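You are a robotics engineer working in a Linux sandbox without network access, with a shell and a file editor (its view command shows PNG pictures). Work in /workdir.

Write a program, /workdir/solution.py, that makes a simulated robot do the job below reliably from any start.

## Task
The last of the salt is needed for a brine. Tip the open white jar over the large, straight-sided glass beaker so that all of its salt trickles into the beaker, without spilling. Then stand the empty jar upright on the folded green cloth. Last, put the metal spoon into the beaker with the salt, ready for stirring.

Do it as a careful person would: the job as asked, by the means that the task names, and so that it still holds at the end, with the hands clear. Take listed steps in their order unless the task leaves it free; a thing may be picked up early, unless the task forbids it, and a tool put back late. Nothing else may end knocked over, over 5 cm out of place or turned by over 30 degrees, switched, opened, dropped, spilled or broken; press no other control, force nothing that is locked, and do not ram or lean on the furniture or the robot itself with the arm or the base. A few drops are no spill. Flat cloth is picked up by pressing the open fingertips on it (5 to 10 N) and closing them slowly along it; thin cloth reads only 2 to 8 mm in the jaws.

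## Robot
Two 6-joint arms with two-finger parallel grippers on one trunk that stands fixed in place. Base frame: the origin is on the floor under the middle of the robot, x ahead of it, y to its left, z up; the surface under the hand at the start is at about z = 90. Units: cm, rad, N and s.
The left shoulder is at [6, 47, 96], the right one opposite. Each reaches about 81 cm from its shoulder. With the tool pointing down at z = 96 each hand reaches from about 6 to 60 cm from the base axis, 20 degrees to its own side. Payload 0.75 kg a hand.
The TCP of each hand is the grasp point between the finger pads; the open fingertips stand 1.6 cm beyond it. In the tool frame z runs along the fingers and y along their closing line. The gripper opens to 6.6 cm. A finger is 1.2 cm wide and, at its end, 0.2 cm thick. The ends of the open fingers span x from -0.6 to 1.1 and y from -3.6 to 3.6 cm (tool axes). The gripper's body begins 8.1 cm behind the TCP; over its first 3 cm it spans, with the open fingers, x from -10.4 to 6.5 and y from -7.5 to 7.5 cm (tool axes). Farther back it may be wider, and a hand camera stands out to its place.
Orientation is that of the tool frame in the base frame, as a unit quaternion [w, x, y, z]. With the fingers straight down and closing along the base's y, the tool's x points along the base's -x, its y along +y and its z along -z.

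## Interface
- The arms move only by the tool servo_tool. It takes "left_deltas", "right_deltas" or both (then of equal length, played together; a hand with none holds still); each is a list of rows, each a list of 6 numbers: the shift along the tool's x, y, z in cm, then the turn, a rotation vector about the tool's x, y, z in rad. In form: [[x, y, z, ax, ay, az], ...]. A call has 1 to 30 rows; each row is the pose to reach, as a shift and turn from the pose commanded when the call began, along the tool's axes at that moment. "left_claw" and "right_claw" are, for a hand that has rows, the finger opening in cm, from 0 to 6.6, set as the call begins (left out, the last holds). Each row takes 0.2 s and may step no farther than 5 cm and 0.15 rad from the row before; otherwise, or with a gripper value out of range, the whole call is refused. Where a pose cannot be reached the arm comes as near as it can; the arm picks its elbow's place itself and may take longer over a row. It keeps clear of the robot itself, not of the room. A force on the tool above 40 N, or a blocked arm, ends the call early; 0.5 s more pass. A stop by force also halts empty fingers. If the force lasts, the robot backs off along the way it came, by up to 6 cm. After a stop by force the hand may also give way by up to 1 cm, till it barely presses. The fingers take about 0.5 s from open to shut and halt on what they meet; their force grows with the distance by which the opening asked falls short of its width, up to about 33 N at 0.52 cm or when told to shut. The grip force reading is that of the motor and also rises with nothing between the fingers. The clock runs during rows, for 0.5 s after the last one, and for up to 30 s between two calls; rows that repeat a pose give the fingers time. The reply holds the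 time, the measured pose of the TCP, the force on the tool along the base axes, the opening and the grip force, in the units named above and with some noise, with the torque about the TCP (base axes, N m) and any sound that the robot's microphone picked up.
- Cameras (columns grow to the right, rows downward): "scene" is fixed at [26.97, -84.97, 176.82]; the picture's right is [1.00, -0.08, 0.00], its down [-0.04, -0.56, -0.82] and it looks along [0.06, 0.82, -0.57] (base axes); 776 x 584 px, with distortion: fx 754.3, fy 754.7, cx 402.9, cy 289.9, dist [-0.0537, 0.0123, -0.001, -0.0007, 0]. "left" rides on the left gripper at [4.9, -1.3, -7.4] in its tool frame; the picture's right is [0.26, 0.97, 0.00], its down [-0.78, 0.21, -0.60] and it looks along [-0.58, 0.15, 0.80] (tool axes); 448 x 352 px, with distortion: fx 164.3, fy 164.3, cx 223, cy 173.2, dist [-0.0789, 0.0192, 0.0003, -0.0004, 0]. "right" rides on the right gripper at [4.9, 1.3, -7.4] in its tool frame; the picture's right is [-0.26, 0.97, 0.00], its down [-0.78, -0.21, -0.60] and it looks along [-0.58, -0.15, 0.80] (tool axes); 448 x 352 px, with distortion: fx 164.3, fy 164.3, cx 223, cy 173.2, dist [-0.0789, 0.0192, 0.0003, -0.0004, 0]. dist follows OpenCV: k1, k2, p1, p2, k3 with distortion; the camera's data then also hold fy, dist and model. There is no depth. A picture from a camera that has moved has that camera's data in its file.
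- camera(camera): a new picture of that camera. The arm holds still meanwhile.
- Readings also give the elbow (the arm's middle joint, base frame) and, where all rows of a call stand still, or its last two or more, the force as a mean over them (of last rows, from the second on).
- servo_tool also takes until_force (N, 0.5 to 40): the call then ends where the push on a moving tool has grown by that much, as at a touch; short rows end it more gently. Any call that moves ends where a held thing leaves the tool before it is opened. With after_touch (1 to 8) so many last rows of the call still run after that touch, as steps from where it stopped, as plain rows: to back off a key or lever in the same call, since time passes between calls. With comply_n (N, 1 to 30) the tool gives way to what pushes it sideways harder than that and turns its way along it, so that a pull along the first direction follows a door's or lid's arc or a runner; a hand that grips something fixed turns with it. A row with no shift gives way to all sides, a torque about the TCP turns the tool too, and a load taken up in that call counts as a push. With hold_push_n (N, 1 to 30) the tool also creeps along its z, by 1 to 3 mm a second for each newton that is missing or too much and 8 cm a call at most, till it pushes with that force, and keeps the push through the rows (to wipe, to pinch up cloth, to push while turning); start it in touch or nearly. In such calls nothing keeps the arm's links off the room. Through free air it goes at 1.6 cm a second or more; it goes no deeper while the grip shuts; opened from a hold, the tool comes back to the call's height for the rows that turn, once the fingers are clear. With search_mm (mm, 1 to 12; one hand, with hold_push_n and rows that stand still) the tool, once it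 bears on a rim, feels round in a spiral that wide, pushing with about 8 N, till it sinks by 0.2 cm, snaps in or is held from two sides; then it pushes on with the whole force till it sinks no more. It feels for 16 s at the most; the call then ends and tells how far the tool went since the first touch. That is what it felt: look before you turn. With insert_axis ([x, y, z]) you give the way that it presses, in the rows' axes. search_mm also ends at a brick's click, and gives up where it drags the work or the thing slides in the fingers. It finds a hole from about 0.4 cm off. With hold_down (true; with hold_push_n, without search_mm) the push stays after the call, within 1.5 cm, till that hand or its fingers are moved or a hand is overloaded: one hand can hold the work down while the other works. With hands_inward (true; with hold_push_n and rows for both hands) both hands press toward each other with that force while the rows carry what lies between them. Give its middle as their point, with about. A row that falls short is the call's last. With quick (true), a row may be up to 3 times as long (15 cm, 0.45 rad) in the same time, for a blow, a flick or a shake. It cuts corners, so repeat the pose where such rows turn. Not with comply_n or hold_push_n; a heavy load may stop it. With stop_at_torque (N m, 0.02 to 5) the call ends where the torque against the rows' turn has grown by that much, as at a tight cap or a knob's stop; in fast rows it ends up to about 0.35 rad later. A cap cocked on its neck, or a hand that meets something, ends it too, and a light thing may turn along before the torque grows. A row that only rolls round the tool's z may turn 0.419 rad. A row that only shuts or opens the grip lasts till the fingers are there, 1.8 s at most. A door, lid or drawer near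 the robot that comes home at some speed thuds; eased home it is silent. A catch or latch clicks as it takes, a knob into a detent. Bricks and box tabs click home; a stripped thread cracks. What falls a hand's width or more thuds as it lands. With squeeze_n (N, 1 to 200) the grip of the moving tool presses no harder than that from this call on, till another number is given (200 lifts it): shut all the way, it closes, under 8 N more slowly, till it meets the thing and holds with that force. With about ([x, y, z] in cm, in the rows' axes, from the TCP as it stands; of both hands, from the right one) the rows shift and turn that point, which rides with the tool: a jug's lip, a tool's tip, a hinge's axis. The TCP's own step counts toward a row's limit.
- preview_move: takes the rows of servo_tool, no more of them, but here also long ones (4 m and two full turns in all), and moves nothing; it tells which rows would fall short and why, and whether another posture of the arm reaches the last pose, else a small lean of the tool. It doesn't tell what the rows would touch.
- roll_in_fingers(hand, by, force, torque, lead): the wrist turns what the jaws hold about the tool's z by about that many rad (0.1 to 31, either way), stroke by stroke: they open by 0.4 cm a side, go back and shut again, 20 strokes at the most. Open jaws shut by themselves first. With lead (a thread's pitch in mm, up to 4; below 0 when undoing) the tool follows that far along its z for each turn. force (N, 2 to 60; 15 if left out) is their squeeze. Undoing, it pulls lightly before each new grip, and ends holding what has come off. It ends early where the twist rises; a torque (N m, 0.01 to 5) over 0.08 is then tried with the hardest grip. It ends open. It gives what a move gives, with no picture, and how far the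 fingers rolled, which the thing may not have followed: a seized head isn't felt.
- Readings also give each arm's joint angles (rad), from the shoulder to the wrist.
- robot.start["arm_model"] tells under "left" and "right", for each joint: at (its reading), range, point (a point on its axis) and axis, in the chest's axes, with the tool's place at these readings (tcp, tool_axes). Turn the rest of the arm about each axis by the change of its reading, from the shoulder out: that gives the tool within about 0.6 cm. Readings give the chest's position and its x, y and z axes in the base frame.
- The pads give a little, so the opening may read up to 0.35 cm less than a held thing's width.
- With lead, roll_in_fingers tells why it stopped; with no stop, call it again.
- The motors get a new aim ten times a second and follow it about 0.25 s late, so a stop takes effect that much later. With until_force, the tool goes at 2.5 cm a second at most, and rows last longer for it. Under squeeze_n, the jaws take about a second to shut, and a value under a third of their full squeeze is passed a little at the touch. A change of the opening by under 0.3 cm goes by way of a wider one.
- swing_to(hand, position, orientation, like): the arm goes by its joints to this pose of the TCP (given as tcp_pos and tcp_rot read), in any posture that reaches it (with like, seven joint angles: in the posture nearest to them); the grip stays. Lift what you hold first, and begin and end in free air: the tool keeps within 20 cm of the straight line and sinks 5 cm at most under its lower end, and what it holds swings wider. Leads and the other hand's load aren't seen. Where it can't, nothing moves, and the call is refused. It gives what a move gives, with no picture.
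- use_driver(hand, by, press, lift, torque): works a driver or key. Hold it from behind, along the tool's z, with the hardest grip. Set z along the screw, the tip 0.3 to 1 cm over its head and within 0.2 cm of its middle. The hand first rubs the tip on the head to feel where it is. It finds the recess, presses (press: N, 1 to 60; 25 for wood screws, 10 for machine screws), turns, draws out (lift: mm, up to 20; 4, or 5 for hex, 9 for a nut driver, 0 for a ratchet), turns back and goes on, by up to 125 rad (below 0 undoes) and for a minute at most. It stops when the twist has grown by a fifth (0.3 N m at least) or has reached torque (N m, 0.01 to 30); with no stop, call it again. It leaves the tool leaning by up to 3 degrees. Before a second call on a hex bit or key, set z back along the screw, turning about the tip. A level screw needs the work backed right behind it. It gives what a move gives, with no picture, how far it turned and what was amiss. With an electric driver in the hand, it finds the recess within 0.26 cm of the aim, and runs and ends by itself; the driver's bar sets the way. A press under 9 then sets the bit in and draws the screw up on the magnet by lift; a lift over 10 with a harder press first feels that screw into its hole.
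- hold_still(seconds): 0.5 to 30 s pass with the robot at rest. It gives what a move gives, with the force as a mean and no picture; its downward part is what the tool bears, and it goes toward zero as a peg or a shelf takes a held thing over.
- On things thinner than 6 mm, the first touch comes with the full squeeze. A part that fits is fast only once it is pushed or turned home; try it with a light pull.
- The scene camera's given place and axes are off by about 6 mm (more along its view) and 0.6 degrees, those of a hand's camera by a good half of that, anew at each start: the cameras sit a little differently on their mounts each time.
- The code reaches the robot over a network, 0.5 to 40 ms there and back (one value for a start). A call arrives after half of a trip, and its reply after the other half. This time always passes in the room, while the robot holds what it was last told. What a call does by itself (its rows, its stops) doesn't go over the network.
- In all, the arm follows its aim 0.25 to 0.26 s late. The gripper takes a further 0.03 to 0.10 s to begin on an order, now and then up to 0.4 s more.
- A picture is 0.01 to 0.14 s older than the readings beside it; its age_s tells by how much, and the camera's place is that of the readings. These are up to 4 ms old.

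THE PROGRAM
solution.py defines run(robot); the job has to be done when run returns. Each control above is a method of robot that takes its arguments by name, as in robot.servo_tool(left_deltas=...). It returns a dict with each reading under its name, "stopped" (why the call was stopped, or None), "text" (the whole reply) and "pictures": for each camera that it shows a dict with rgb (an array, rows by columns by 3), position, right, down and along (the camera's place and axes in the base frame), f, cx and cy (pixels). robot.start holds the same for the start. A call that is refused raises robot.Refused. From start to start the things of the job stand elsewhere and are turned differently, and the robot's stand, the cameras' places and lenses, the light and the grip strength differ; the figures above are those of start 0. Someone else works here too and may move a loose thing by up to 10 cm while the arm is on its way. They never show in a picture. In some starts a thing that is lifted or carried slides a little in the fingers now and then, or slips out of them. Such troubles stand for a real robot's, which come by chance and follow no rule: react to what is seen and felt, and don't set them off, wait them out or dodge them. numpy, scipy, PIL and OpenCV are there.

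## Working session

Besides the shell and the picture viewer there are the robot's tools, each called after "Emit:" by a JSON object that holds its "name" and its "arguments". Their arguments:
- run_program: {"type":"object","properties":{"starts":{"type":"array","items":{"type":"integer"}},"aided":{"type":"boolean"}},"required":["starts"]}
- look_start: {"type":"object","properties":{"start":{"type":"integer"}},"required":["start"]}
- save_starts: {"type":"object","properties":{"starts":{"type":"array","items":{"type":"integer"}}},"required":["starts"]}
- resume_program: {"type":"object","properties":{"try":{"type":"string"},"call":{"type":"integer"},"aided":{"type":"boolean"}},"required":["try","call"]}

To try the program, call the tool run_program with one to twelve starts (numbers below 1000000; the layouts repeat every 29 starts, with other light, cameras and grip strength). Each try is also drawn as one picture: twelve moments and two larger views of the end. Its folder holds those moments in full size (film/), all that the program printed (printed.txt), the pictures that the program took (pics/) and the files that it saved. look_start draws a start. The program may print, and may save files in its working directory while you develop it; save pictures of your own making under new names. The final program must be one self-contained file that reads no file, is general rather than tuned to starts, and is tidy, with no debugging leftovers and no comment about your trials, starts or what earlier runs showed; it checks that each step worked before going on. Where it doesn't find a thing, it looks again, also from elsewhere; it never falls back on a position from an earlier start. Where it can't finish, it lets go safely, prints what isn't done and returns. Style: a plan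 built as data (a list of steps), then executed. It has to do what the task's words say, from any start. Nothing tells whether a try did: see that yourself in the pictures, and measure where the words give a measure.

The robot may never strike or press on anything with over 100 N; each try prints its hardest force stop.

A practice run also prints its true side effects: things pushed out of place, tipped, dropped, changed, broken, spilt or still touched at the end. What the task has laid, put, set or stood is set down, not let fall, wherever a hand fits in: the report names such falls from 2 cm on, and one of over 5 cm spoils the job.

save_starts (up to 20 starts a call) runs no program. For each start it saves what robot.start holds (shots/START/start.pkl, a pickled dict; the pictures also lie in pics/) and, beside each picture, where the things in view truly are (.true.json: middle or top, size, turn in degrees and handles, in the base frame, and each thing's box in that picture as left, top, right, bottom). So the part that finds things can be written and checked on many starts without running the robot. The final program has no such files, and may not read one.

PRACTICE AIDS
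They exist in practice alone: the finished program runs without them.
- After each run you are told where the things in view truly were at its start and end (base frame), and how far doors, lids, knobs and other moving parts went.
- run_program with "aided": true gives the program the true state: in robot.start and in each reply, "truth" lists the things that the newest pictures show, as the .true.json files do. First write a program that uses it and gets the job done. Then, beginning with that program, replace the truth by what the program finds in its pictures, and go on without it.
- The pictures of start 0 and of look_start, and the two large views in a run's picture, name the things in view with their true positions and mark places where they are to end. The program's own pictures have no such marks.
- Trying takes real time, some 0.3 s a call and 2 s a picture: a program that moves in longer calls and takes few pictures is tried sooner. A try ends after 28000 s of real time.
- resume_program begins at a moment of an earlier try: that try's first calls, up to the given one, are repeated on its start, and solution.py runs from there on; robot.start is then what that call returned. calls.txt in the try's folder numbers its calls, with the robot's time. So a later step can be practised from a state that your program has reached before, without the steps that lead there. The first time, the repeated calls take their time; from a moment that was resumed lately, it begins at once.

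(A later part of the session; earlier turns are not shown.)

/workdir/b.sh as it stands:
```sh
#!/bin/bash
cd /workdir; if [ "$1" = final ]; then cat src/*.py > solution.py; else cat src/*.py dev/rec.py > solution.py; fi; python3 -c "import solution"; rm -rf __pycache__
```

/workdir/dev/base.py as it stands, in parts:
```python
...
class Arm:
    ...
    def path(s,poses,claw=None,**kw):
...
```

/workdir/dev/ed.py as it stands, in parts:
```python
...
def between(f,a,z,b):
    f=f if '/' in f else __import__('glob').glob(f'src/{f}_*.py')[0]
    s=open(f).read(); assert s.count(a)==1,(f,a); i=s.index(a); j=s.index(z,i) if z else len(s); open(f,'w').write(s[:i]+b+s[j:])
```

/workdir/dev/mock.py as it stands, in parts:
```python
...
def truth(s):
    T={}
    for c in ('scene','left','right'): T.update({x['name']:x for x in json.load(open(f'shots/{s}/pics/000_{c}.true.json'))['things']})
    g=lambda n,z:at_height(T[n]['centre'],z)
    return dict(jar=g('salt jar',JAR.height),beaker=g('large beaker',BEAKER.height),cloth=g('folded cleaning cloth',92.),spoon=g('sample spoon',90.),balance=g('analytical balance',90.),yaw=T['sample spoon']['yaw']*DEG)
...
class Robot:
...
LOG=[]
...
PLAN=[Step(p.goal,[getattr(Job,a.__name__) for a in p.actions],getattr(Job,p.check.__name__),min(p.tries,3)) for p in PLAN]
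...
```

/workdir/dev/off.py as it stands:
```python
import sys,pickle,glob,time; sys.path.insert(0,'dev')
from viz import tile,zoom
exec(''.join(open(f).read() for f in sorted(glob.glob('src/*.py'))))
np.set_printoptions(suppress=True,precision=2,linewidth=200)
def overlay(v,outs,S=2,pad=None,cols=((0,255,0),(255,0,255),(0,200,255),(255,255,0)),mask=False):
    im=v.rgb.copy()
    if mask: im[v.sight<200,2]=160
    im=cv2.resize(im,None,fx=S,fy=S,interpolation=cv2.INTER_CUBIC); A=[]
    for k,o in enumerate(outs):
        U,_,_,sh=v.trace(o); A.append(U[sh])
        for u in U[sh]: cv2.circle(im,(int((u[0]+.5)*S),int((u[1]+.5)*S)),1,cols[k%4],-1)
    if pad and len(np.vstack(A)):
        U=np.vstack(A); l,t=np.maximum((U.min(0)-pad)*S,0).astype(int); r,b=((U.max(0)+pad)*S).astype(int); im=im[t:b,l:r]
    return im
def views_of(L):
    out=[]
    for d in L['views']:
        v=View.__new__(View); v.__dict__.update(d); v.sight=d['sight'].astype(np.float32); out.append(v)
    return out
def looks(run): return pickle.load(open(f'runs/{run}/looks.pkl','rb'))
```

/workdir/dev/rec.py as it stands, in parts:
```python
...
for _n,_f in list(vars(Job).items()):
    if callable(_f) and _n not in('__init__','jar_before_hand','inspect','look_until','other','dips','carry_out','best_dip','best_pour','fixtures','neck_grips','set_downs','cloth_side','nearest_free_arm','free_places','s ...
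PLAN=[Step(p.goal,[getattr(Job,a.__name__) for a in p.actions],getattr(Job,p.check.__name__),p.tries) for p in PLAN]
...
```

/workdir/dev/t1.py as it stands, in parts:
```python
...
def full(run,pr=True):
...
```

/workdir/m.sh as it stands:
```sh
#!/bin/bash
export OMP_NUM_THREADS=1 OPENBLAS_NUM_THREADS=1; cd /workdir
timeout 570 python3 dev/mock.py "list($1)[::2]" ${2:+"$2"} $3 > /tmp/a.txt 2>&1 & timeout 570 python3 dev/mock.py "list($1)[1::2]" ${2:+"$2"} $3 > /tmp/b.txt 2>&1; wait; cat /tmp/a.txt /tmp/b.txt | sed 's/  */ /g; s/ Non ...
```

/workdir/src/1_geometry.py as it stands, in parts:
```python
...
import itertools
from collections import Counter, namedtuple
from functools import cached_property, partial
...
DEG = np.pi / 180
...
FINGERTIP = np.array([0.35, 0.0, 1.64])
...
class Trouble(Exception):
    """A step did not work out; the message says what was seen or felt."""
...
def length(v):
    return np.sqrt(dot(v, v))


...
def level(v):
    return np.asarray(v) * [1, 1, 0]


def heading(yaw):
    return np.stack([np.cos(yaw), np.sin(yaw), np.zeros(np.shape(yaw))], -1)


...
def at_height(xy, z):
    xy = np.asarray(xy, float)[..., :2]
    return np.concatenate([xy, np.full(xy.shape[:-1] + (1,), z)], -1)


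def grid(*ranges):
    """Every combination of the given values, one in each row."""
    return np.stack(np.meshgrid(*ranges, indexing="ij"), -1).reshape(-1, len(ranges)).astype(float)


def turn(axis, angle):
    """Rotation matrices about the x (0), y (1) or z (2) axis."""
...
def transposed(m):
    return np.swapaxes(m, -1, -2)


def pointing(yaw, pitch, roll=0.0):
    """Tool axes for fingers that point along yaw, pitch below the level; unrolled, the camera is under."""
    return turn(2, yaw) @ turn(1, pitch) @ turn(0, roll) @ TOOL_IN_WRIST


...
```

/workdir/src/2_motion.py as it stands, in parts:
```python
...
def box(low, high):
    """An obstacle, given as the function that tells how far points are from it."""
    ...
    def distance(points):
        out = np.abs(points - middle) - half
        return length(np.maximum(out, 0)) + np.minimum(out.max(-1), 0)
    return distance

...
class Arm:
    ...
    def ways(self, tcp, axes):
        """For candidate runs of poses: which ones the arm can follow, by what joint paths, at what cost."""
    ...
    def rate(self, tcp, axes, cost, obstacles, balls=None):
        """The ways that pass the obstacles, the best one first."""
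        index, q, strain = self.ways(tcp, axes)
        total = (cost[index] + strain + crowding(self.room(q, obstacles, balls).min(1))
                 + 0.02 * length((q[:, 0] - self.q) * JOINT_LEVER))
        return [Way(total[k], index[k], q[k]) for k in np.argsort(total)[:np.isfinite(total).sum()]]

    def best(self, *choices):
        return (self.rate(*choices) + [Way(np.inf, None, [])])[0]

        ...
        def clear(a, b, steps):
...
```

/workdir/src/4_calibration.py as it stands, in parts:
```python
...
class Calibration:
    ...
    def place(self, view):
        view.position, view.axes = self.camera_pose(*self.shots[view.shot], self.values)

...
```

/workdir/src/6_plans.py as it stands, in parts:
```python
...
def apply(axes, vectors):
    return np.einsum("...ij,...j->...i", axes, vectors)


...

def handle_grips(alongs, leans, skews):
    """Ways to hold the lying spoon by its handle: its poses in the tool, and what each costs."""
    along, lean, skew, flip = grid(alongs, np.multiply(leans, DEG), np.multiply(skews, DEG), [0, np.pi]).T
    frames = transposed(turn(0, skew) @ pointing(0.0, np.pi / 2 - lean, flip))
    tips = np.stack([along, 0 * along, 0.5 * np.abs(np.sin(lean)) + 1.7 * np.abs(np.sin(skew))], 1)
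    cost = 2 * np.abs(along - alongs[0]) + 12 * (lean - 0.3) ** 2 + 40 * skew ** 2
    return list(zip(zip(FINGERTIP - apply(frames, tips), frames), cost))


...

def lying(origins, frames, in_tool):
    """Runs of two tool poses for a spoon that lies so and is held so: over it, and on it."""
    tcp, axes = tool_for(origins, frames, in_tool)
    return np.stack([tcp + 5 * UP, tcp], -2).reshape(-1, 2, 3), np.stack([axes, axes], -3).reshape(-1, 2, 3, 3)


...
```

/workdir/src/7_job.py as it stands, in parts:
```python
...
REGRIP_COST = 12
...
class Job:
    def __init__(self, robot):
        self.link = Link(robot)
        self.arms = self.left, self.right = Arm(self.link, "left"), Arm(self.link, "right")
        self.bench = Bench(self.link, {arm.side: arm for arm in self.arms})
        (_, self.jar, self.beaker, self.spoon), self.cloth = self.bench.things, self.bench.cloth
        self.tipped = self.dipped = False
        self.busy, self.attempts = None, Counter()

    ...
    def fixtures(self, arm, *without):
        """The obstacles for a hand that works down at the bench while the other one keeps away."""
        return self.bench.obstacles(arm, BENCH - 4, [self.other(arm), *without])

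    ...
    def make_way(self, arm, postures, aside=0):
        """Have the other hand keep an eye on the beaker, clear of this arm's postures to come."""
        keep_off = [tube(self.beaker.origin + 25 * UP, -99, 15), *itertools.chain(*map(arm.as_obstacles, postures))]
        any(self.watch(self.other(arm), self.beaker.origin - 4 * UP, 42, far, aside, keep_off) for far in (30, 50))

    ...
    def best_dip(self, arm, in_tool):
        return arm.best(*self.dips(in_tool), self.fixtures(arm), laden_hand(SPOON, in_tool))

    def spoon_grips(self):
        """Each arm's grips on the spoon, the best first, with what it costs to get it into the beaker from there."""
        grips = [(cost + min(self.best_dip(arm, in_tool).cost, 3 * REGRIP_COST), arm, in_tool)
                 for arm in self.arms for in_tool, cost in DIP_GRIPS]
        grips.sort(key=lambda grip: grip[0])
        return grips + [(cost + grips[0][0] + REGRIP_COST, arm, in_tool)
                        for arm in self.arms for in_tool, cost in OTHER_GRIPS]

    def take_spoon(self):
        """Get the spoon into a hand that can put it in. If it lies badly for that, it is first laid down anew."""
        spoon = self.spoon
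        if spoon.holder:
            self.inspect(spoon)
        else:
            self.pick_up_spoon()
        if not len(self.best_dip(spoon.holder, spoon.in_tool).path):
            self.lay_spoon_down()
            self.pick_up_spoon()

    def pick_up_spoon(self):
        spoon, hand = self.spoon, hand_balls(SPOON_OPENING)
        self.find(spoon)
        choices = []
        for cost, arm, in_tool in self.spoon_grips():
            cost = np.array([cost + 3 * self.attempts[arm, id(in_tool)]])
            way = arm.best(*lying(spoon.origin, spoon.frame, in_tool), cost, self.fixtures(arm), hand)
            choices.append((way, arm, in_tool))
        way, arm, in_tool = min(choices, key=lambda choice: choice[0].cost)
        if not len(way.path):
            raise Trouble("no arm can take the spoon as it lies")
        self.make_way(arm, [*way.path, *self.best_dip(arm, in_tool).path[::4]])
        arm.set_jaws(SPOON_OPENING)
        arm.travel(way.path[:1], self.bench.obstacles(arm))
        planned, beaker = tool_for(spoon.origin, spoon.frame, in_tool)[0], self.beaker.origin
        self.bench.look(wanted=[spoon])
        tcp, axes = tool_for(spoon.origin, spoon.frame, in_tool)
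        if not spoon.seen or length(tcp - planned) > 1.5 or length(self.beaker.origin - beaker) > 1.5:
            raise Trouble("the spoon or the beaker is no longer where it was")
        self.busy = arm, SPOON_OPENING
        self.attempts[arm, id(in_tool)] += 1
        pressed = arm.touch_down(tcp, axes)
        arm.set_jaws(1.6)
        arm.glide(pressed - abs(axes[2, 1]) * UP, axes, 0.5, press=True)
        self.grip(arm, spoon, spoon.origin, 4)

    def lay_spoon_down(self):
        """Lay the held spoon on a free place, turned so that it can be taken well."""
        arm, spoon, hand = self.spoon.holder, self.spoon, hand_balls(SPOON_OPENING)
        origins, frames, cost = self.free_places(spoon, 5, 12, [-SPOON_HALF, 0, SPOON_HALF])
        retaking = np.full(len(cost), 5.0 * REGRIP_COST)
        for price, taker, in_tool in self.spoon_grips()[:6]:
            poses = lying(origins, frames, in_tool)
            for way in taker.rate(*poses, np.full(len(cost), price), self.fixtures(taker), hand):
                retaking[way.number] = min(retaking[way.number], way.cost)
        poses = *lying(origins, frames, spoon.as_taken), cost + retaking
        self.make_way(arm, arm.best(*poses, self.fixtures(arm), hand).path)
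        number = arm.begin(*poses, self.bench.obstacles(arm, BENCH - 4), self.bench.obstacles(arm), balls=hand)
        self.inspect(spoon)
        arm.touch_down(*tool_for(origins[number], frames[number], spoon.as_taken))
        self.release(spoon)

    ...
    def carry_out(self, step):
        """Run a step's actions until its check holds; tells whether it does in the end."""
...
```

View /workdir/pics/v.png

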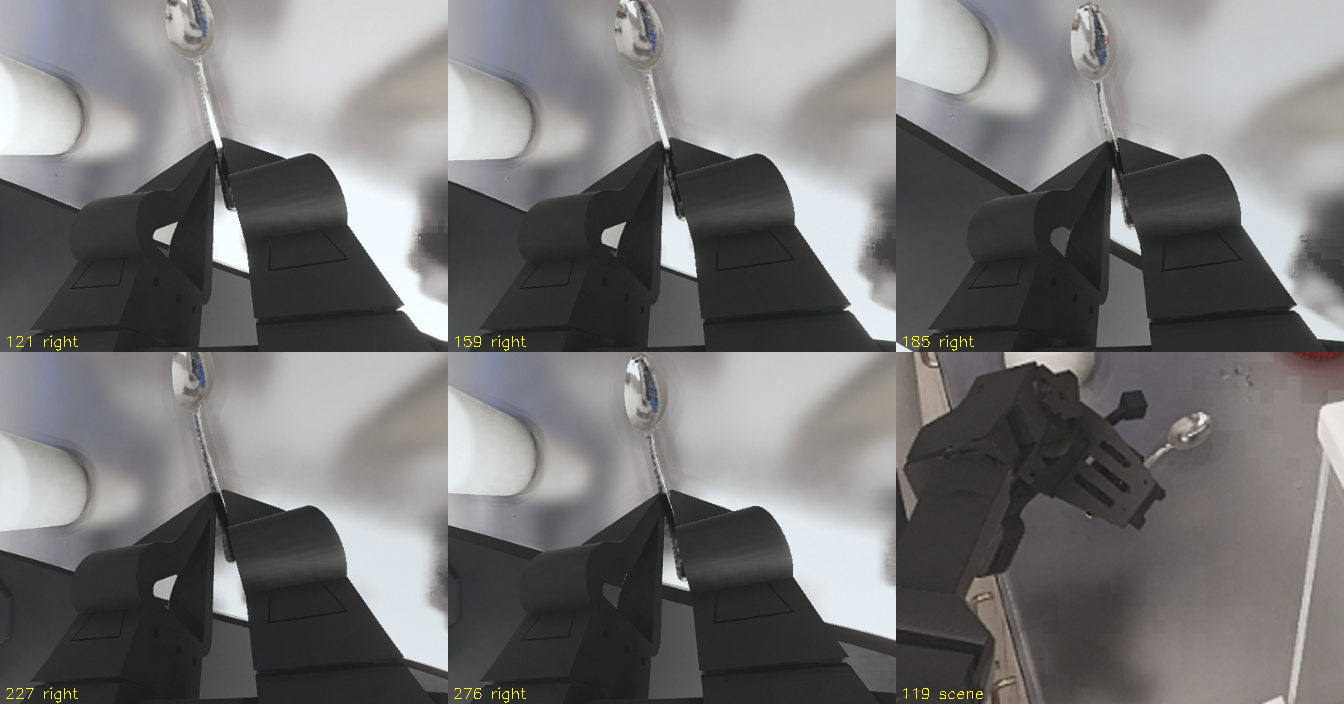

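```bash
cd /workdir && cat dev/mock.py dev/t.py dev/ed.py; ls dev
```

```text
# kinematic stand-in for the simulator: tests planning logic only
import sys,json,io; exec(open('dev/off.py').read())
def truth(s):
    T={}
    for c in ('scene','left','right'): T.update({x['name']:x for x in json.load(open(f'shots/{s}/pics/000_{c}.true.json'))['things']})
    g=lambda n,z:at_height(T[n]['centre'],z)
    return dict(jar=g('salt jar',JAR.height),beaker=g('large beaker',BEAKER.height),cloth=g('folded cleaning cloth',92.),spoon=g('sample spoon',90.),balance=g('analytical balance',90.),yaw=T['sample spoon']['yaw']*DEG)
def free(W):
    sp=W['spoon']+np.linspace(-7,7,8)[:,None]*heading(W['yaw']); bal=box(W['balance']+[-18.3,-10.2,-50],W['balance']+[18.3,10.2,50])
    d=lambda a,b:length(level(a-b)).min()
    return (d(W['jar'],W['beaker'])>9.5 and d(W['jar'],sp)>5.5 and d(W['beaker'],sp)>5.5 and bal(sp).min()>2 and bal(W['jar'])>5 and bal(W['beaker'])>5.3
        and min(d(W['cloth'],W[k]) for k in('jar','beaker'))>14 and d(W['cloth'],sp)>11 and sp[:,0].min()>23.5 and min(W['jar'][0],W['beaker'][0])>27 and W['cloth'][0]>30 and W['cloth'][1]<52)
class Robot:
    class Refused(Exception): pass
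    def __init__(s,start,W):
        s.start=dict(pickle.load(open(f'shots/{start}/start.pkl','rb'))); s.W=W; s.r=dict(s.start); s.t=0; s.calls=0
        s.aim={k:np.delete(s.r[k+'_joint angles'],2)*JOINT_SIGN[k] for k in SHOULDER}; s.held={}
    def done(s,k,qs):
        qs=np.reshape(qs,(-1,6)); s.aim[k]=qs[-1]; s.r=dict(s.r); s.calls+=1; a=s.job.left if k=='left' else s.job.right
        q=np.delete(s.r[k+'_joint angles'],2)*JOINT_SIGN[k]
        for x,sg,fr in zip(qs,*a.softness(qs)): q=np.clip(q,x+sg-a.trim-fr,x+sg-a.trim+fr)
        o,f=forward(k,q); n=s.held.get(k); P=hand_balls(s.r[k+'_width'])[:,:3]
        if n: P=np.vstack([P,load_balls(JAR if n[0]=='jar' else SPOON,*n[1:])[:,:3]])
        pen=90+2*(length(level(o-s.W['cloth']))<8)-(o+P@f.T)[:,2].min()
        if pen>0: q=inverse(k,o+pen*UP,f,np.sign(q[4]))
        s.r[k+'_joint angles']=np.insert(q*JOINT_SIGN[k],2,0); s.r.update(stopped=None,text='',time_s=round(s.t,1)); return s.r
    def swing_to(s,hand,position,orientation,like): s.t+=1.5; return s.done(hand,np.delete(like,2)*JOINT_SIGN[hand])
    def hold_still(s,seconds): s.t+=seconds; return s.r
    def servo_tool(s,**a):
        k='left' if 'left_deltas' in a else 'right'; rows=np.array(a[k+'_deltas']); o,f=forward(k,s.aim[k]); W=s.W
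        q=inverse(k,o+rows[:,:3]@f.T,f@rotation(rows[:,3:]),np.sign(s.aim[k][4])); assert np.isfinite(q).all(); s.t+=.2*len(rows)+.5
        r=s.done(k,q)
        if k+'_claw' in a:
            w=a[k+'_claw']; o,f=forward(k,np.delete(r[k+'_joint angles'],2)*JOINT_SIGN[k])
            if w==0:
                if length(o-W['jar'])<2.5: w=6.1; s.held[k]=('jar',(W['jar']-o)@f,f.T)
                elif length(o-W['spoon'])<7: w=.7; s.held[k]=('spoon',(W['spoon']-o)@f,f.T@turn(2,W['yaw']))
            elif k in s.held:
                n,p,fr=s.held.pop(k); p=o+f@p
                if n=='jar': W[n]=at_height(p,JAR.height+2*(length(level(p-W['cloth']))<8))
                elif p[2]>94: W['in']=True; W[n]=p
                else: W[n]=at_height(p,90); W['yaw']=bearing((f@fr)[:,0])
            r[k+'_width']=w
        return r
def _init(b,link,arms):
    b.link,b.arms=link,arms; b.things=b.balance,b.jar,b.beaker,b.spoon=list(map(Thing,(BALANCE,JAR,BEAKER,SPOON))); b.patches=b.cloth,b.lid=Patch('cloth',1,9,2),Patch('lid',0,3,1.5); b.views=[]
def _look(b,cameras=(),wanted=(),doubt=.8,earlier=()):
    W=b.link.robot.W; b.cloth.origin,b.cloth.seen=W['cloth'],True
    class V: sight=np.zeros(3); camera='left'
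    class U: camera='right'
    b.views=[V]
    for th in b.things:
        if th.holder:
            tcp,axes=th.holder.pose; th.origin,th.frame=tcp+axes@th.in_tool[0],axes@th.in_tool[1]
        elif (th in wanted or th.standing) and not(th is b.spoon and W.get('in')):
            th.origin,th.mark=W[th.name],1
            if th is b.spoon: th.frame=turn(2,W['yaw'])
        else: continue
        th.seen=[] if th.holder else [Fit(x,th.origin,th.frame,np.eye(3),1,1) for x in(V,U)]
Bench.__init__=_init; Bench.look=_look; Bench.snap=lambda *a:None
Job.salt_is_in_beaker=lambda j:j.tipped
View_=0; speckle=lambda *a:0.5; leaning_handle=lambda *a:1
LOG=[]
def note(cls,name,fmt):
    f=getattr(cls,name)
    def g(s,*a,**k):
        t=time.process_time(); r=f(s,*a,**k); LOG.append(fmt(s,r,a)); return r
    setattr(cls,name,g)
def _g(j,r,a):
    it=a[1].in_tool
    return f'{a[0].side[0]}{a[1].name[0].upper()}'+(f' {((FINGERTIP-it[0])@it[1])[0]:.1f}/{np.arcsin(it[1][2,0])/DEG:.0f}/{np.arcsin(it[1][2,1])/DEG:.0f} dip{j.best_dip(a[0],it).cost:.0f}' if a[1].name=='spoon' else '')
note(Job,'grip',_g)
note(Job,'pour',lambda j,r,a:(lambda b:f'P{b[0]:.0f}:{b[1][1]/DEG:.0f}/{b[1][2]}')(j.best_pour(j.jar.holder,j.jar.in_tool)))
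_ji=Job.__init__
def _jinit(j,robot): _ji(j,robot); robot.job=j
Job.__init__=_jinit
PLAN=[Step(p.goal,[getattr(Job,a.__name__) for a in p.actions],getattr(Job,p.check.__name__),min(p.tries,3)) for p in PLAN]
def trial(s,seed=None,which=None):
    W=truth(s); what=''
    if seed is not None:
        rng=np.random.default_rng(seed*100+s); k=which or rng.choice(['jar','beaker','spoon','cloth'])
        for _ in range(300):
            V=dict(W); V[k]=W[k]+rng.uniform(4,10)*heading(rng.uniform(0,7))
            if k=='spoon': V['yaw']=W['yaw']+rng.uniform(-.5,.5)
            if free(V): W=V; what=f'{k}->{V[k][:2].round(0)}'; break
    R=Robot(s,W); LOG.clear(); out=io.StringIO(); t=time.process_time()
    with contextlib.redirect_stdout(out): run(R)
    txt=out.getvalue().strip().split('\n')
    return R,txt,f"{s} {seed} {what} t{R.t:.0f} cpu{time.process_time()-t:.0f} {' '.join(LOG[:7])} {sorted(set(x.split(': ',1)[-1][:60] for x in txt[:-1]))} {txt[-1][:8]}"
if __name__=='__main__':
    for s in eval(sys.argv[1]):
        for seed in eval(sys.argv[2]) if len(sys.argv)>2 else [None]:
            R,txt,line=trial(s,seed,sys.argv[3] if len(sys.argv)>3 else None)
            if __import__('os').environ.get('ALL') or len(txt)>1 or not txt[-1].startswith('Done'): print(line,flush=True)
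import sys,traceback; __name__='x'; exec(open('dev/mock.py').read())
_i=Trouble.__init__; N=[0]
def ini(s,*a):
    _i(s,*a); st=[f'{f.name}' for f in traceback.extract_stack()[4:-1]]
    if 'watch' in st: return
    N[0]+=1
    if N[0]<8: print(a,st,J[0].right.q,J[0].right.pose[0],J[0].left.pose[0],file=sys.stderr)
Trouble.__init__=ini; J=[0]; _j=Job.__init__
def ji(j,r): _j(j,r); J[0]=j
Job.__init__=ji
for a in eval(sys.argv[1]): N[0]=0; print(trial(*a)[2],file=sys.stderr)
def sub(f,a,b,n=1):
    f=f if '/' in f else __import__('glob').glob(f'src/{f}_*.py')[0]
    s=open(f).read(); assert s.count(a)>=1,(f,a); assert n==0 or s.count(a)==1,('many',a); open(f,'w').write(s.replace(a,b))
def between(f,a,z,b):
    f=f if '/' in f else __import__('glob').glob(f'src/{f}_*.py')[0]
    s=open(f).read(); assert s.count(a)==1,(f,a); i=s.index(a); j=s.index(z,i) if z else len(s); open(f,'w').write(s[:i]+b+s[j:])
base.py
e1.py
e2.py
e3.py
e4.py
e5.py
ed.py
err.pkl
fingerfit.py
k.py
kin.py
mock.py
off.py
rec.py
redo.py
replay.py
sag.py
sag2.py
sh.py
stress.py
t.py
t1.py
t10.py
t11.py
t2.py
t3.py
t4.py
t5.py
t6.py
t7.py
t8.py
t9.py
tmp_run.py
vis0.py
viz.py
```

View /workdir/start0/pics/000_scene.png

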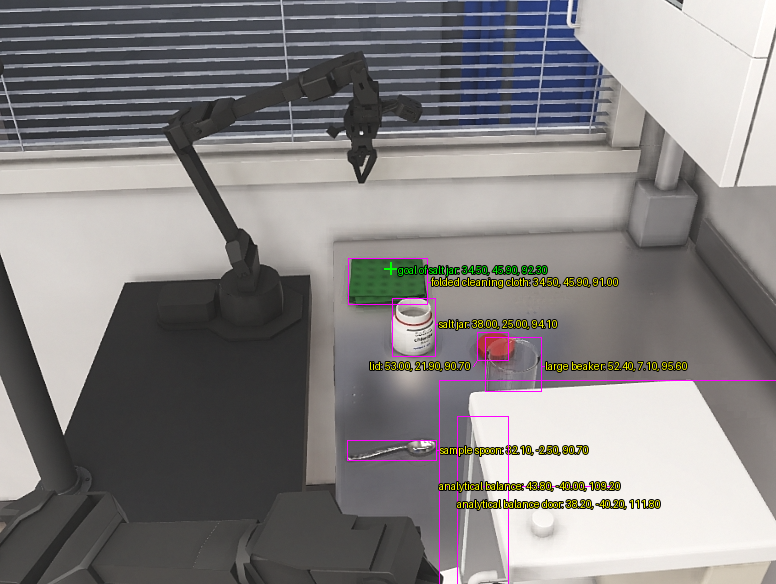

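```bash
cd /workdir && ./b.sh && cat dev/off.py && cat > dev/drop.py <<'E'
# spoon dropped anywhere near its way to the beaker: can the spoon step be done?
import sys; __name__='x'; exec(open('dev/mock.py').read())
def drop(s,seed):
    W=truth(s); rng=np.random.default_rng(seed*100+s); W['jar']=at_height(W['cloth'],100.3)
    bal=box(W['balance']+[-18.3,-10.2,-50],W['balance']+[18.3,10.2,50])
    while True:
        p=at_height(W['spoon']+rng.uniform(0,1.1)*(W['beaker']-W['spoon'])+rng.normal(0,5,3),90); yaw=rng.uniform(-np.pi,np.pi)
        sp=p+np.linspace(-7,7,15)[:,None]*heading(yaw); r=np.r_[[.4]*10,1,1.4,1.4,1,.3]
        if (length(level(sp-W['beaker']))-r).min()>4.05 and (bal(sp)-r).min()>0 and sp[:,0].min()>23.5: break
    W['spoon'],W['yaw']=p,yaw; gap=(length(level(sp-W['beaker']))).min()-4
    R=Robot(s,W); LOG.clear(); out=io.StringIO(); t=time.process_time()
    with contextlib.redirect_stdout(out):
        j=Job(R); j.carry_out(PLAN[0]); ok=j.carry_out(PLAN[4])
    txt=out.getvalue().strip().split('\n')
    return ok and txt==[''],f"{s} {seed} {ok} S{p[:2].round()} y{yaw/DEG:.0f} B{W['beaker'][:2].round()} gap{gap:.1f} bal{bal(sp).min():.0f} cpu{time.process_time()-t:.0f} {' '.join(LOG[:3])} {sorted(set(x.split(': ',1)[-1][:40] for x in txt))}"
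if sys.argv[0].endswith('drop.py'):
  n=0
  for s in eval(sys.argv[1]):
    for seed in eval(sys.argv[2]):
        ok,line=drop(s,seed); n+=1
        if not ok or len(sys.argv)>3: print(line,flush=True)
  print(n,'trials')
E
cat > d.sh <<'E'
#!/bin/bash
export OMP_NUM_THREADS=1 OPENBLAS_NUM_THREADS=1; cd /workdir
timeout 570 python3 dev/drop.py "list($1)[::2]" "$2" $3 > /tmp/a.txt 2>&1 & timeout 570 python3 dev/drop.py "list($1)[1::2]" "$2" $3 > /tmp/b.txt 2>&1; wait; cat /tmp/a.txt /tmp/b.txt | sed 's/  */ /g; s/ None//'
E
chmod +x d.sh; time ./d.sh 'range(29)' '[1,2,3,4]'
```

```text
import sys,pickle,glob,time; sys.path.insert(0,'dev')
from viz import tile,zoom
exec(''.join(open(f).read() for f in sorted(glob.glob('src/*.py'))))
np.set_printoptions(suppress=True,precision=2,linewidth=200)
def overlay(v,outs,S=2,pad=None,cols=((0,255,0),(255,0,255),(0,200,255),(255,255,0)),mask=False):
    im=v.rgb.copy()
    if mask: im[v.sight<200,2]=160
    im=cv2.resize(im,None,fx=S,fy=S,interpolation=cv2.INTER_CUBIC); A=[]
    for k,o in enumerate(outs):
        U,_,_,sh=v.trace(o); A.append(U[sh])
        for u in U[sh]: cv2.circle(im,(int((u[0]+.5)*S),int((u[1]+.5)*S)),1,cols[k%4],-1)
    if pad and len(np.vstack(A)):
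        U=np.vstack(A); l,t=np.maximum((U.min(0)-pad)*S,0).astype(int); r,b=((U.max(0)+pad)*S).astype(int); im=im[t:b,l:r]
    return im
def views_of(L):
    out=[]
    for d in L['views']:
        v=View.__new__(View); v.__dict__.update(d); v.sight=d['sight'].astype(np.float32); out.append(v)
    return out
def looks(run): return pickle.load(open(f'runs/{run}/looks.pkl','rb'))
4 4 False S[34. -1.] y-33 B[36. 4.] gap0.8 bal20 cpu48 ['no arm can take the spoon as it lies.']
16 2 False S[69. -0.] y61 B[59. -6.] gap3.0 bal23 cpu20 ['no arm can take the spoon as it lies.']
5 1 False S[60. -1.] y-37 B[ 59. -12.] gap4.7 bal24 cpu21 ['no arm can take the spoon as it lies.']
5 2 False S[69. -2.] y-29 B[ 59. -12.] gap8.8 bal25 cpu20 ['no arm can take the spoon as it lies.']
5 4 False S[ 71. -17.] y38 B[ 59. -12.] gap6.8 bal9 cpu19 ['no arm can take the spoon as it lies.']
11 3 False S[ 60. -21.] y-150 B[ 55. -15.] gap3.0 bal6 cpu26 ['no arm can take the spoon as it lies.']
real	9m30.021s
user	18m13.109s
sys	0m6.915s
```

```bash
cd /workdir && cat > /tmp/e.py <<'E'
import sys; sys.path.insert(0,'dev'); from ed import *
between('6','def handle_grips','def lying','''def handle_grips(choices):
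    """The spoon's poses in the tool for grips on its handle, and what each costs."""
    along, lean, skew, flip = (choices * [1, DEG, DEG, DEG]).T
    frames = transposed(turn(0, skew) @ pointing(0.0, np.pi / 2 - lean, flip))
    tips = np.stack([along, 0 * along, 0.5 * np.abs(np.sin(lean)) + 1.7 * np.abs(np.sin(skew))], 1)
    cost = 2 * np.abs(along + 2) + 12 * (lean - 0.3) ** 2 + 40 * skew ** 2
    return (FINGERTIP - apply(frames, tips), frames), cost


# Grips on the lying spoon: the place along it, and the hand's lean, skew and roll in degrees.
# The first kind can put the spoon into the beaker; the others get it out of an awkward place.
DIP_GRIPS = grid([-3.0, -2.4, -1.6], [0, 15, 30], [0], [0, 180])
OTHER_GRIPS = grid([-5.5, -4, -2.4, -1.2, 0, 1.2], range(-48, 49, 12), range(-24, 25, 8), [0, 180])
SPOON_GRIPS, GRIP_COSTS = handle_grips(np.vstack([DIP_GRIPS, OTHER_GRIPS]))


def spoon_grip(number):
    return SPOON_GRIPS[0][number], SPOON_GRIPS[1][number]


''')
between('7','    def spoon_grips','    def take_spoon','''    def grip_costs(self):
        """For each arm, what each grip on the spoon costs, with the way into the beaker and earlier attempts."""
        dips = np.minimum([[self.best_dip(arm, spoon_grip(number)).cost for number in range(len(DIP_GRIPS))]
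                           for arm in self.arms], 3 * REGRIP_COST)
        others = np.full((2, len(OTHER_GRIPS)), dips.min() + REGRIP_COST + 2)
        return GRIP_COSTS + np.c_[dips, others] + 3 * self.attempts

''')
between('7','        choices = []\n        for cost, arm, in_tool in self.spoon_grips():','        self.make_way(arm, [*way.path','''        ways = [arm.best(*lying(spoon.origin, spoon.frame, SPOON_GRIPS), costs, self.fixtures(arm), hand)
                for arm, costs in zip(self.arms, self.grip_costs())]
        side = np.argmin([way.cost for way in ways])
        arm, way = self.arms[side], ways[side]
        if not len(way.path):
            raise Trouble("no arm can take the spoon as it lies")
        in_tool = spoon_grip(way.number)
''')
sub('7','self.attempts[arm, id(in_tool)] += 1','self.attempts[side, way.number] += 1')
sub('7','None, Counter()','None, np.zeros((2, len(GRIP_COSTS)))')
sub('1','import Counter, namedtuple','import namedtuple')
between('7','        for price, taker, in_tool in self.spoon_grips()[:6]:','        poses = *lying(origins, frames, spoon.as_taken)','''        for taker, prices in zip(self.arms, self.grip_costs()):
            for number in np.argsort(prices[:len(DIP_GRIPS)])[:4]:
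                poses = lying(origins, frames, spoon_grip(number))
                for way in taker.rate(*poses, np.full(len(cost), prices[number]), self.fixtures(taker), hand):
                    retaking[way.number] = min(retaking[way.number], way.cost)
''')
sub('dev/rec.py',"'spoon_grips'","'grip_costs'")
E
python3 /tmp/e.py; ./b.sh; cat > /tmp/p.py <<'E'
import sys; sys.argv=['x']; exec(open('dev/drop.py').read())
import cProfile,pstats
pr=cProfile.Profile(); pr.enable()
for a in [(4,4),(16,2),(5,1),(5,2),(11,3)]: print(drop(*a)[1])
pr.disable(); pstats.Stats(pr).sort_stats('cumtime').print_stats(16)
E
OMP_NUM_THREADS=1 python3 /tmp/p.py | cut -c1-190
```

```text
4 4 True S[34. -1.] y-33 B[36.  4.] gap0.8 bal20 cpu19 rS -5.5/36/13 dip2 ['']
16 2 False S[69. -0.] y61 B[59. -6.] gap3.0 bal23 cpu19  ['no arm can take the spoon as it lies.']
5 1 True S[60. -1.] y-37 B[ 59. -12.] gap4.7 bal24 cpu21 lS -2.4/48/0 dipinf rS -3.0/30/-0 dip9 ['']
5 2 True S[69. -2.] y-29 B[ 59. -12.] gap8.8 bal25 cpu7 lS -5.5/48/-11 dip31 ['']
11 3 False S[ 60. -21.] y-150 B[ 55. -15.] gap3.0 bal6 cpu25  ['no arm can take the spoon as it lies.']
         1170274 function calls (1170219 primitive calls) in 93.565 seconds

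   Ordered by: cumulative time
   List reduced from 366 to 16 due to restriction <16>

   ncalls  tottime  percall  cumtime  percall filename:lineno(function)
        5    0.001    0.000   93.571   18.714 <string>:3(drop)
       10    0.000    0.000   93.556    9.356 <string>:1821(carry_out)
        9    0.000    0.000   90.653   10.073 <string>:1710(take_spoon)
      473    0.202    0.000   90.341    0.191 <string>:294(rate)
      407    0.015    0.000   88.875    0.218 <string>:1700(best_dip)
      428    0.005    0.000   88.583    0.207 <string>:301(best)
      622    1.014    0.002   88.061    0.142 <string>:274(room)
       11    0.003    0.000   87.262    7.933 <string>:1703(grip_costs)
       10    0.001    0.000   83.669    8.367 <string>:1721(pick_up_spoon)
    20925   17.442    0.001   73.319    0.004 <string>:201(distance)
    63416   49.324    0.001   49.324    0.001 {method 'reduce' of 'numpy.ufunc' objects}
    21202    0.037    0.000   47.414    0.002 {method 'max' of 'numpy.ndarray' objects}
    27472    1.647    0.000    8.765    0.000 <string>:51(length)
     5854    7.571    0.001    7.571    0.001 <string>:209(distance)
    29495    0.165    0.000    7.233    0.000 <string>:55(dot)
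```

```bash
cd /workdir && cat > /tmp/e.py <<'E'
import sys; sys.path.insert(0,'dev'); from ed import *
sub('2','''        out = np.abs(points - middle) - half
        return length(np.maximum(out, 0)) + np.minimum(out.max(-1), 0)
''','''        out = np.array([np.abs(points[..., axis] - middle[axis]) - half[axis] for axis in range(3)])
        return np.sqrt((np.maximum(out, 0) ** 2).sum(0)) + np.minimum(out.max(0), 0)
''')
E
python3 /tmp/e.py; ./b.sh; time ALL=1 ./m.sh 'range(29)' '[None]' | sort -n | cut -c1-110
```

```text
0 t150 cpu4 lJ P1:30/0.0 lS -3.0/30/0 dip9 [] Done: th
1 t181 cpu8 lJ P1:30/0.0 rS -1.2/12/-8 dipinf rS -3.0/30/-0 dip17 [] Done: th
2 t140 cpu4 lJ P7:20/0.0 rS -2.4/12/0 dip20 [] Done: th
3 t206 cpu6 rJ P1:30/0.0 lJ rS -2.4/-24/0 dipinf rS -3.0/15/-0 dip14 [] Done: th
4 t149 cpu6 lJ P1:30/0.0 rS -3.0/30/-0 dip9 [] Done: th
5 t172 cpu4 rJ P1:30/0.0 lJ rS -3.0/30/0 dip11 [] Done: th
6 t191 cpu12 lJ P8:20/0.0 rS -2.4/-0/0 dipinf rS -3.0/30/-0 dip9 [] Done: th
7 t189 cpu12 lJ P10:20/0.0 rS -2.4/-0/-8 dipinf rS -3.0/30/0 dip10 [] Done: th
8 t150 cpu5 lJ P1:30/0.0 lS -2.4/12/23 dip22 [] Done: th
9 t149 cpu5 lJ P1:30/0.0 lS -3.0/30/-0 dip11 [] Done: th
10 t135 cpu4 lJ P1:30/0.0 lS -3.0/30/-0 dip14 [] Done: th
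11 t176 cpu4 rJ P1:30/0.0 lJ rS -2.4/12/-23 dip18 [] Done: th
12 t184 cpu3 rJ P2:30/0.0 lJ rS -2.4/24/-15 dip19 [] Done: th
13 t198 cpu17 lJ P1:30/0.0 rS -1.2/0/-8 dipinf rS -3.0/15/-0 dip11 [] Done: th
14 t188 cpu8 lJ P9:20/0.0 rS -2.4/-0/-8 dipinf rS -3.0/30/0 dip14 [] Done: th
15 t148 cpu4 lJ P1:30/0.0 lS -3.0/30/0 dip11 [] Done: th
16 t222 cpu8 rJ P1:30/0.0 lJ rS -2.4/0/-16 dipinf rS -3.0/30/0 dip12 [] Done: th
17 t145 cpu4 lJ P1:30/0.0 rS -3.0/15/-0 dip18 [] Done: th
18 t148 cpu6 lJ P1:30/0.0 rS -3.0/30/-0 dip15 [] Done: th
19 t146 cpu6 lJ P1:30/0.0 rS -3.0/15/0 dip11 [] Done: th
20 t178 cpu4 rJ P1:30/0.0 lJ rS -3.0/30/0 dip11 [] Done: th
21 t192 cpu9 lJ P1:30/0.0 rS -2.4/-12/-16 dipinf lS -3.0/30/-0 dip9 [] Done: th
22 t141 cpu5 lJ P2:30/0.0 rS -3.0/15/-0 dip11 [] Done: th
23 t191 cpu10 lJ P9:20/0.0 rS -2.4/-0/0 dipinf rS -3.0/30/-0 dip9 [] Done: th
24 t141 cpu4 lJ P1:30/0.0 rS -3.0/15/0 dip15 [] Done: th
25 t145 cpu5 lJ P8:20/0.0 rS -3.0/30/-0 dip9 [] Done: th
26 t140 cpu5 lJ P1:30/0.0 lS -3.0/30/-0 dip9 [] Done: th
27 t154 cpu5 lJ P1:30/0.0 rS -3.0/30/0 dip10 [] Done: th
28 t144 cpu5 lJ P1:30/0.0 rS -3.0/30/0 dip10 [] Done: th
real	1m43.312s
user	3m0.760s
sys	0m1.494s
```

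```bash
cd /workdir && python3 - <<'E'
import sys; sys.path.insert(0,'dev'); from ed import *
sub('6','+ 40 * skew ** 2','+ 100 * skew ** 2')
E
./b.sh; ALL=1 ./m.sh '[2,8,11,12,16,21]' '[None]' | sort -n | cut -c1-110; df -h /workdir | tail -1; du -sh runs
```

```text
2 t140 cpu4 lJ P7:20/0.0 rS -2.4/12/0 dip20 [] Done: th
8 t189 cpu12 lJ P1:30/0.0 rS -1.2/-24/7 dipinf lS -3.0/30/-0 dip9 [] Done: th
11 t175 cpu4 rJ P1:30/0.0 lJ rS -2.4/12/-16 dip18 [] Done: th
12 t184 cpu4 rJ P2:30/0.0 lJ rS -2.4/24/-7 dip17 [] Done: th
16 t222 cpu8 rJ P1:30/0.0 lJ rS -2.4/0/-16 dipinf rS -3.0/30/0 dip12 [] Done: th
21 t198 cpu10 lJ P1:30/0.0 rS -2.4/-24/-7 dipinf lS -3.0/30/-0 dip9 [] Done: th
/dev/vda        252G  7.1G   75G   9% /
5.3G	runs
```

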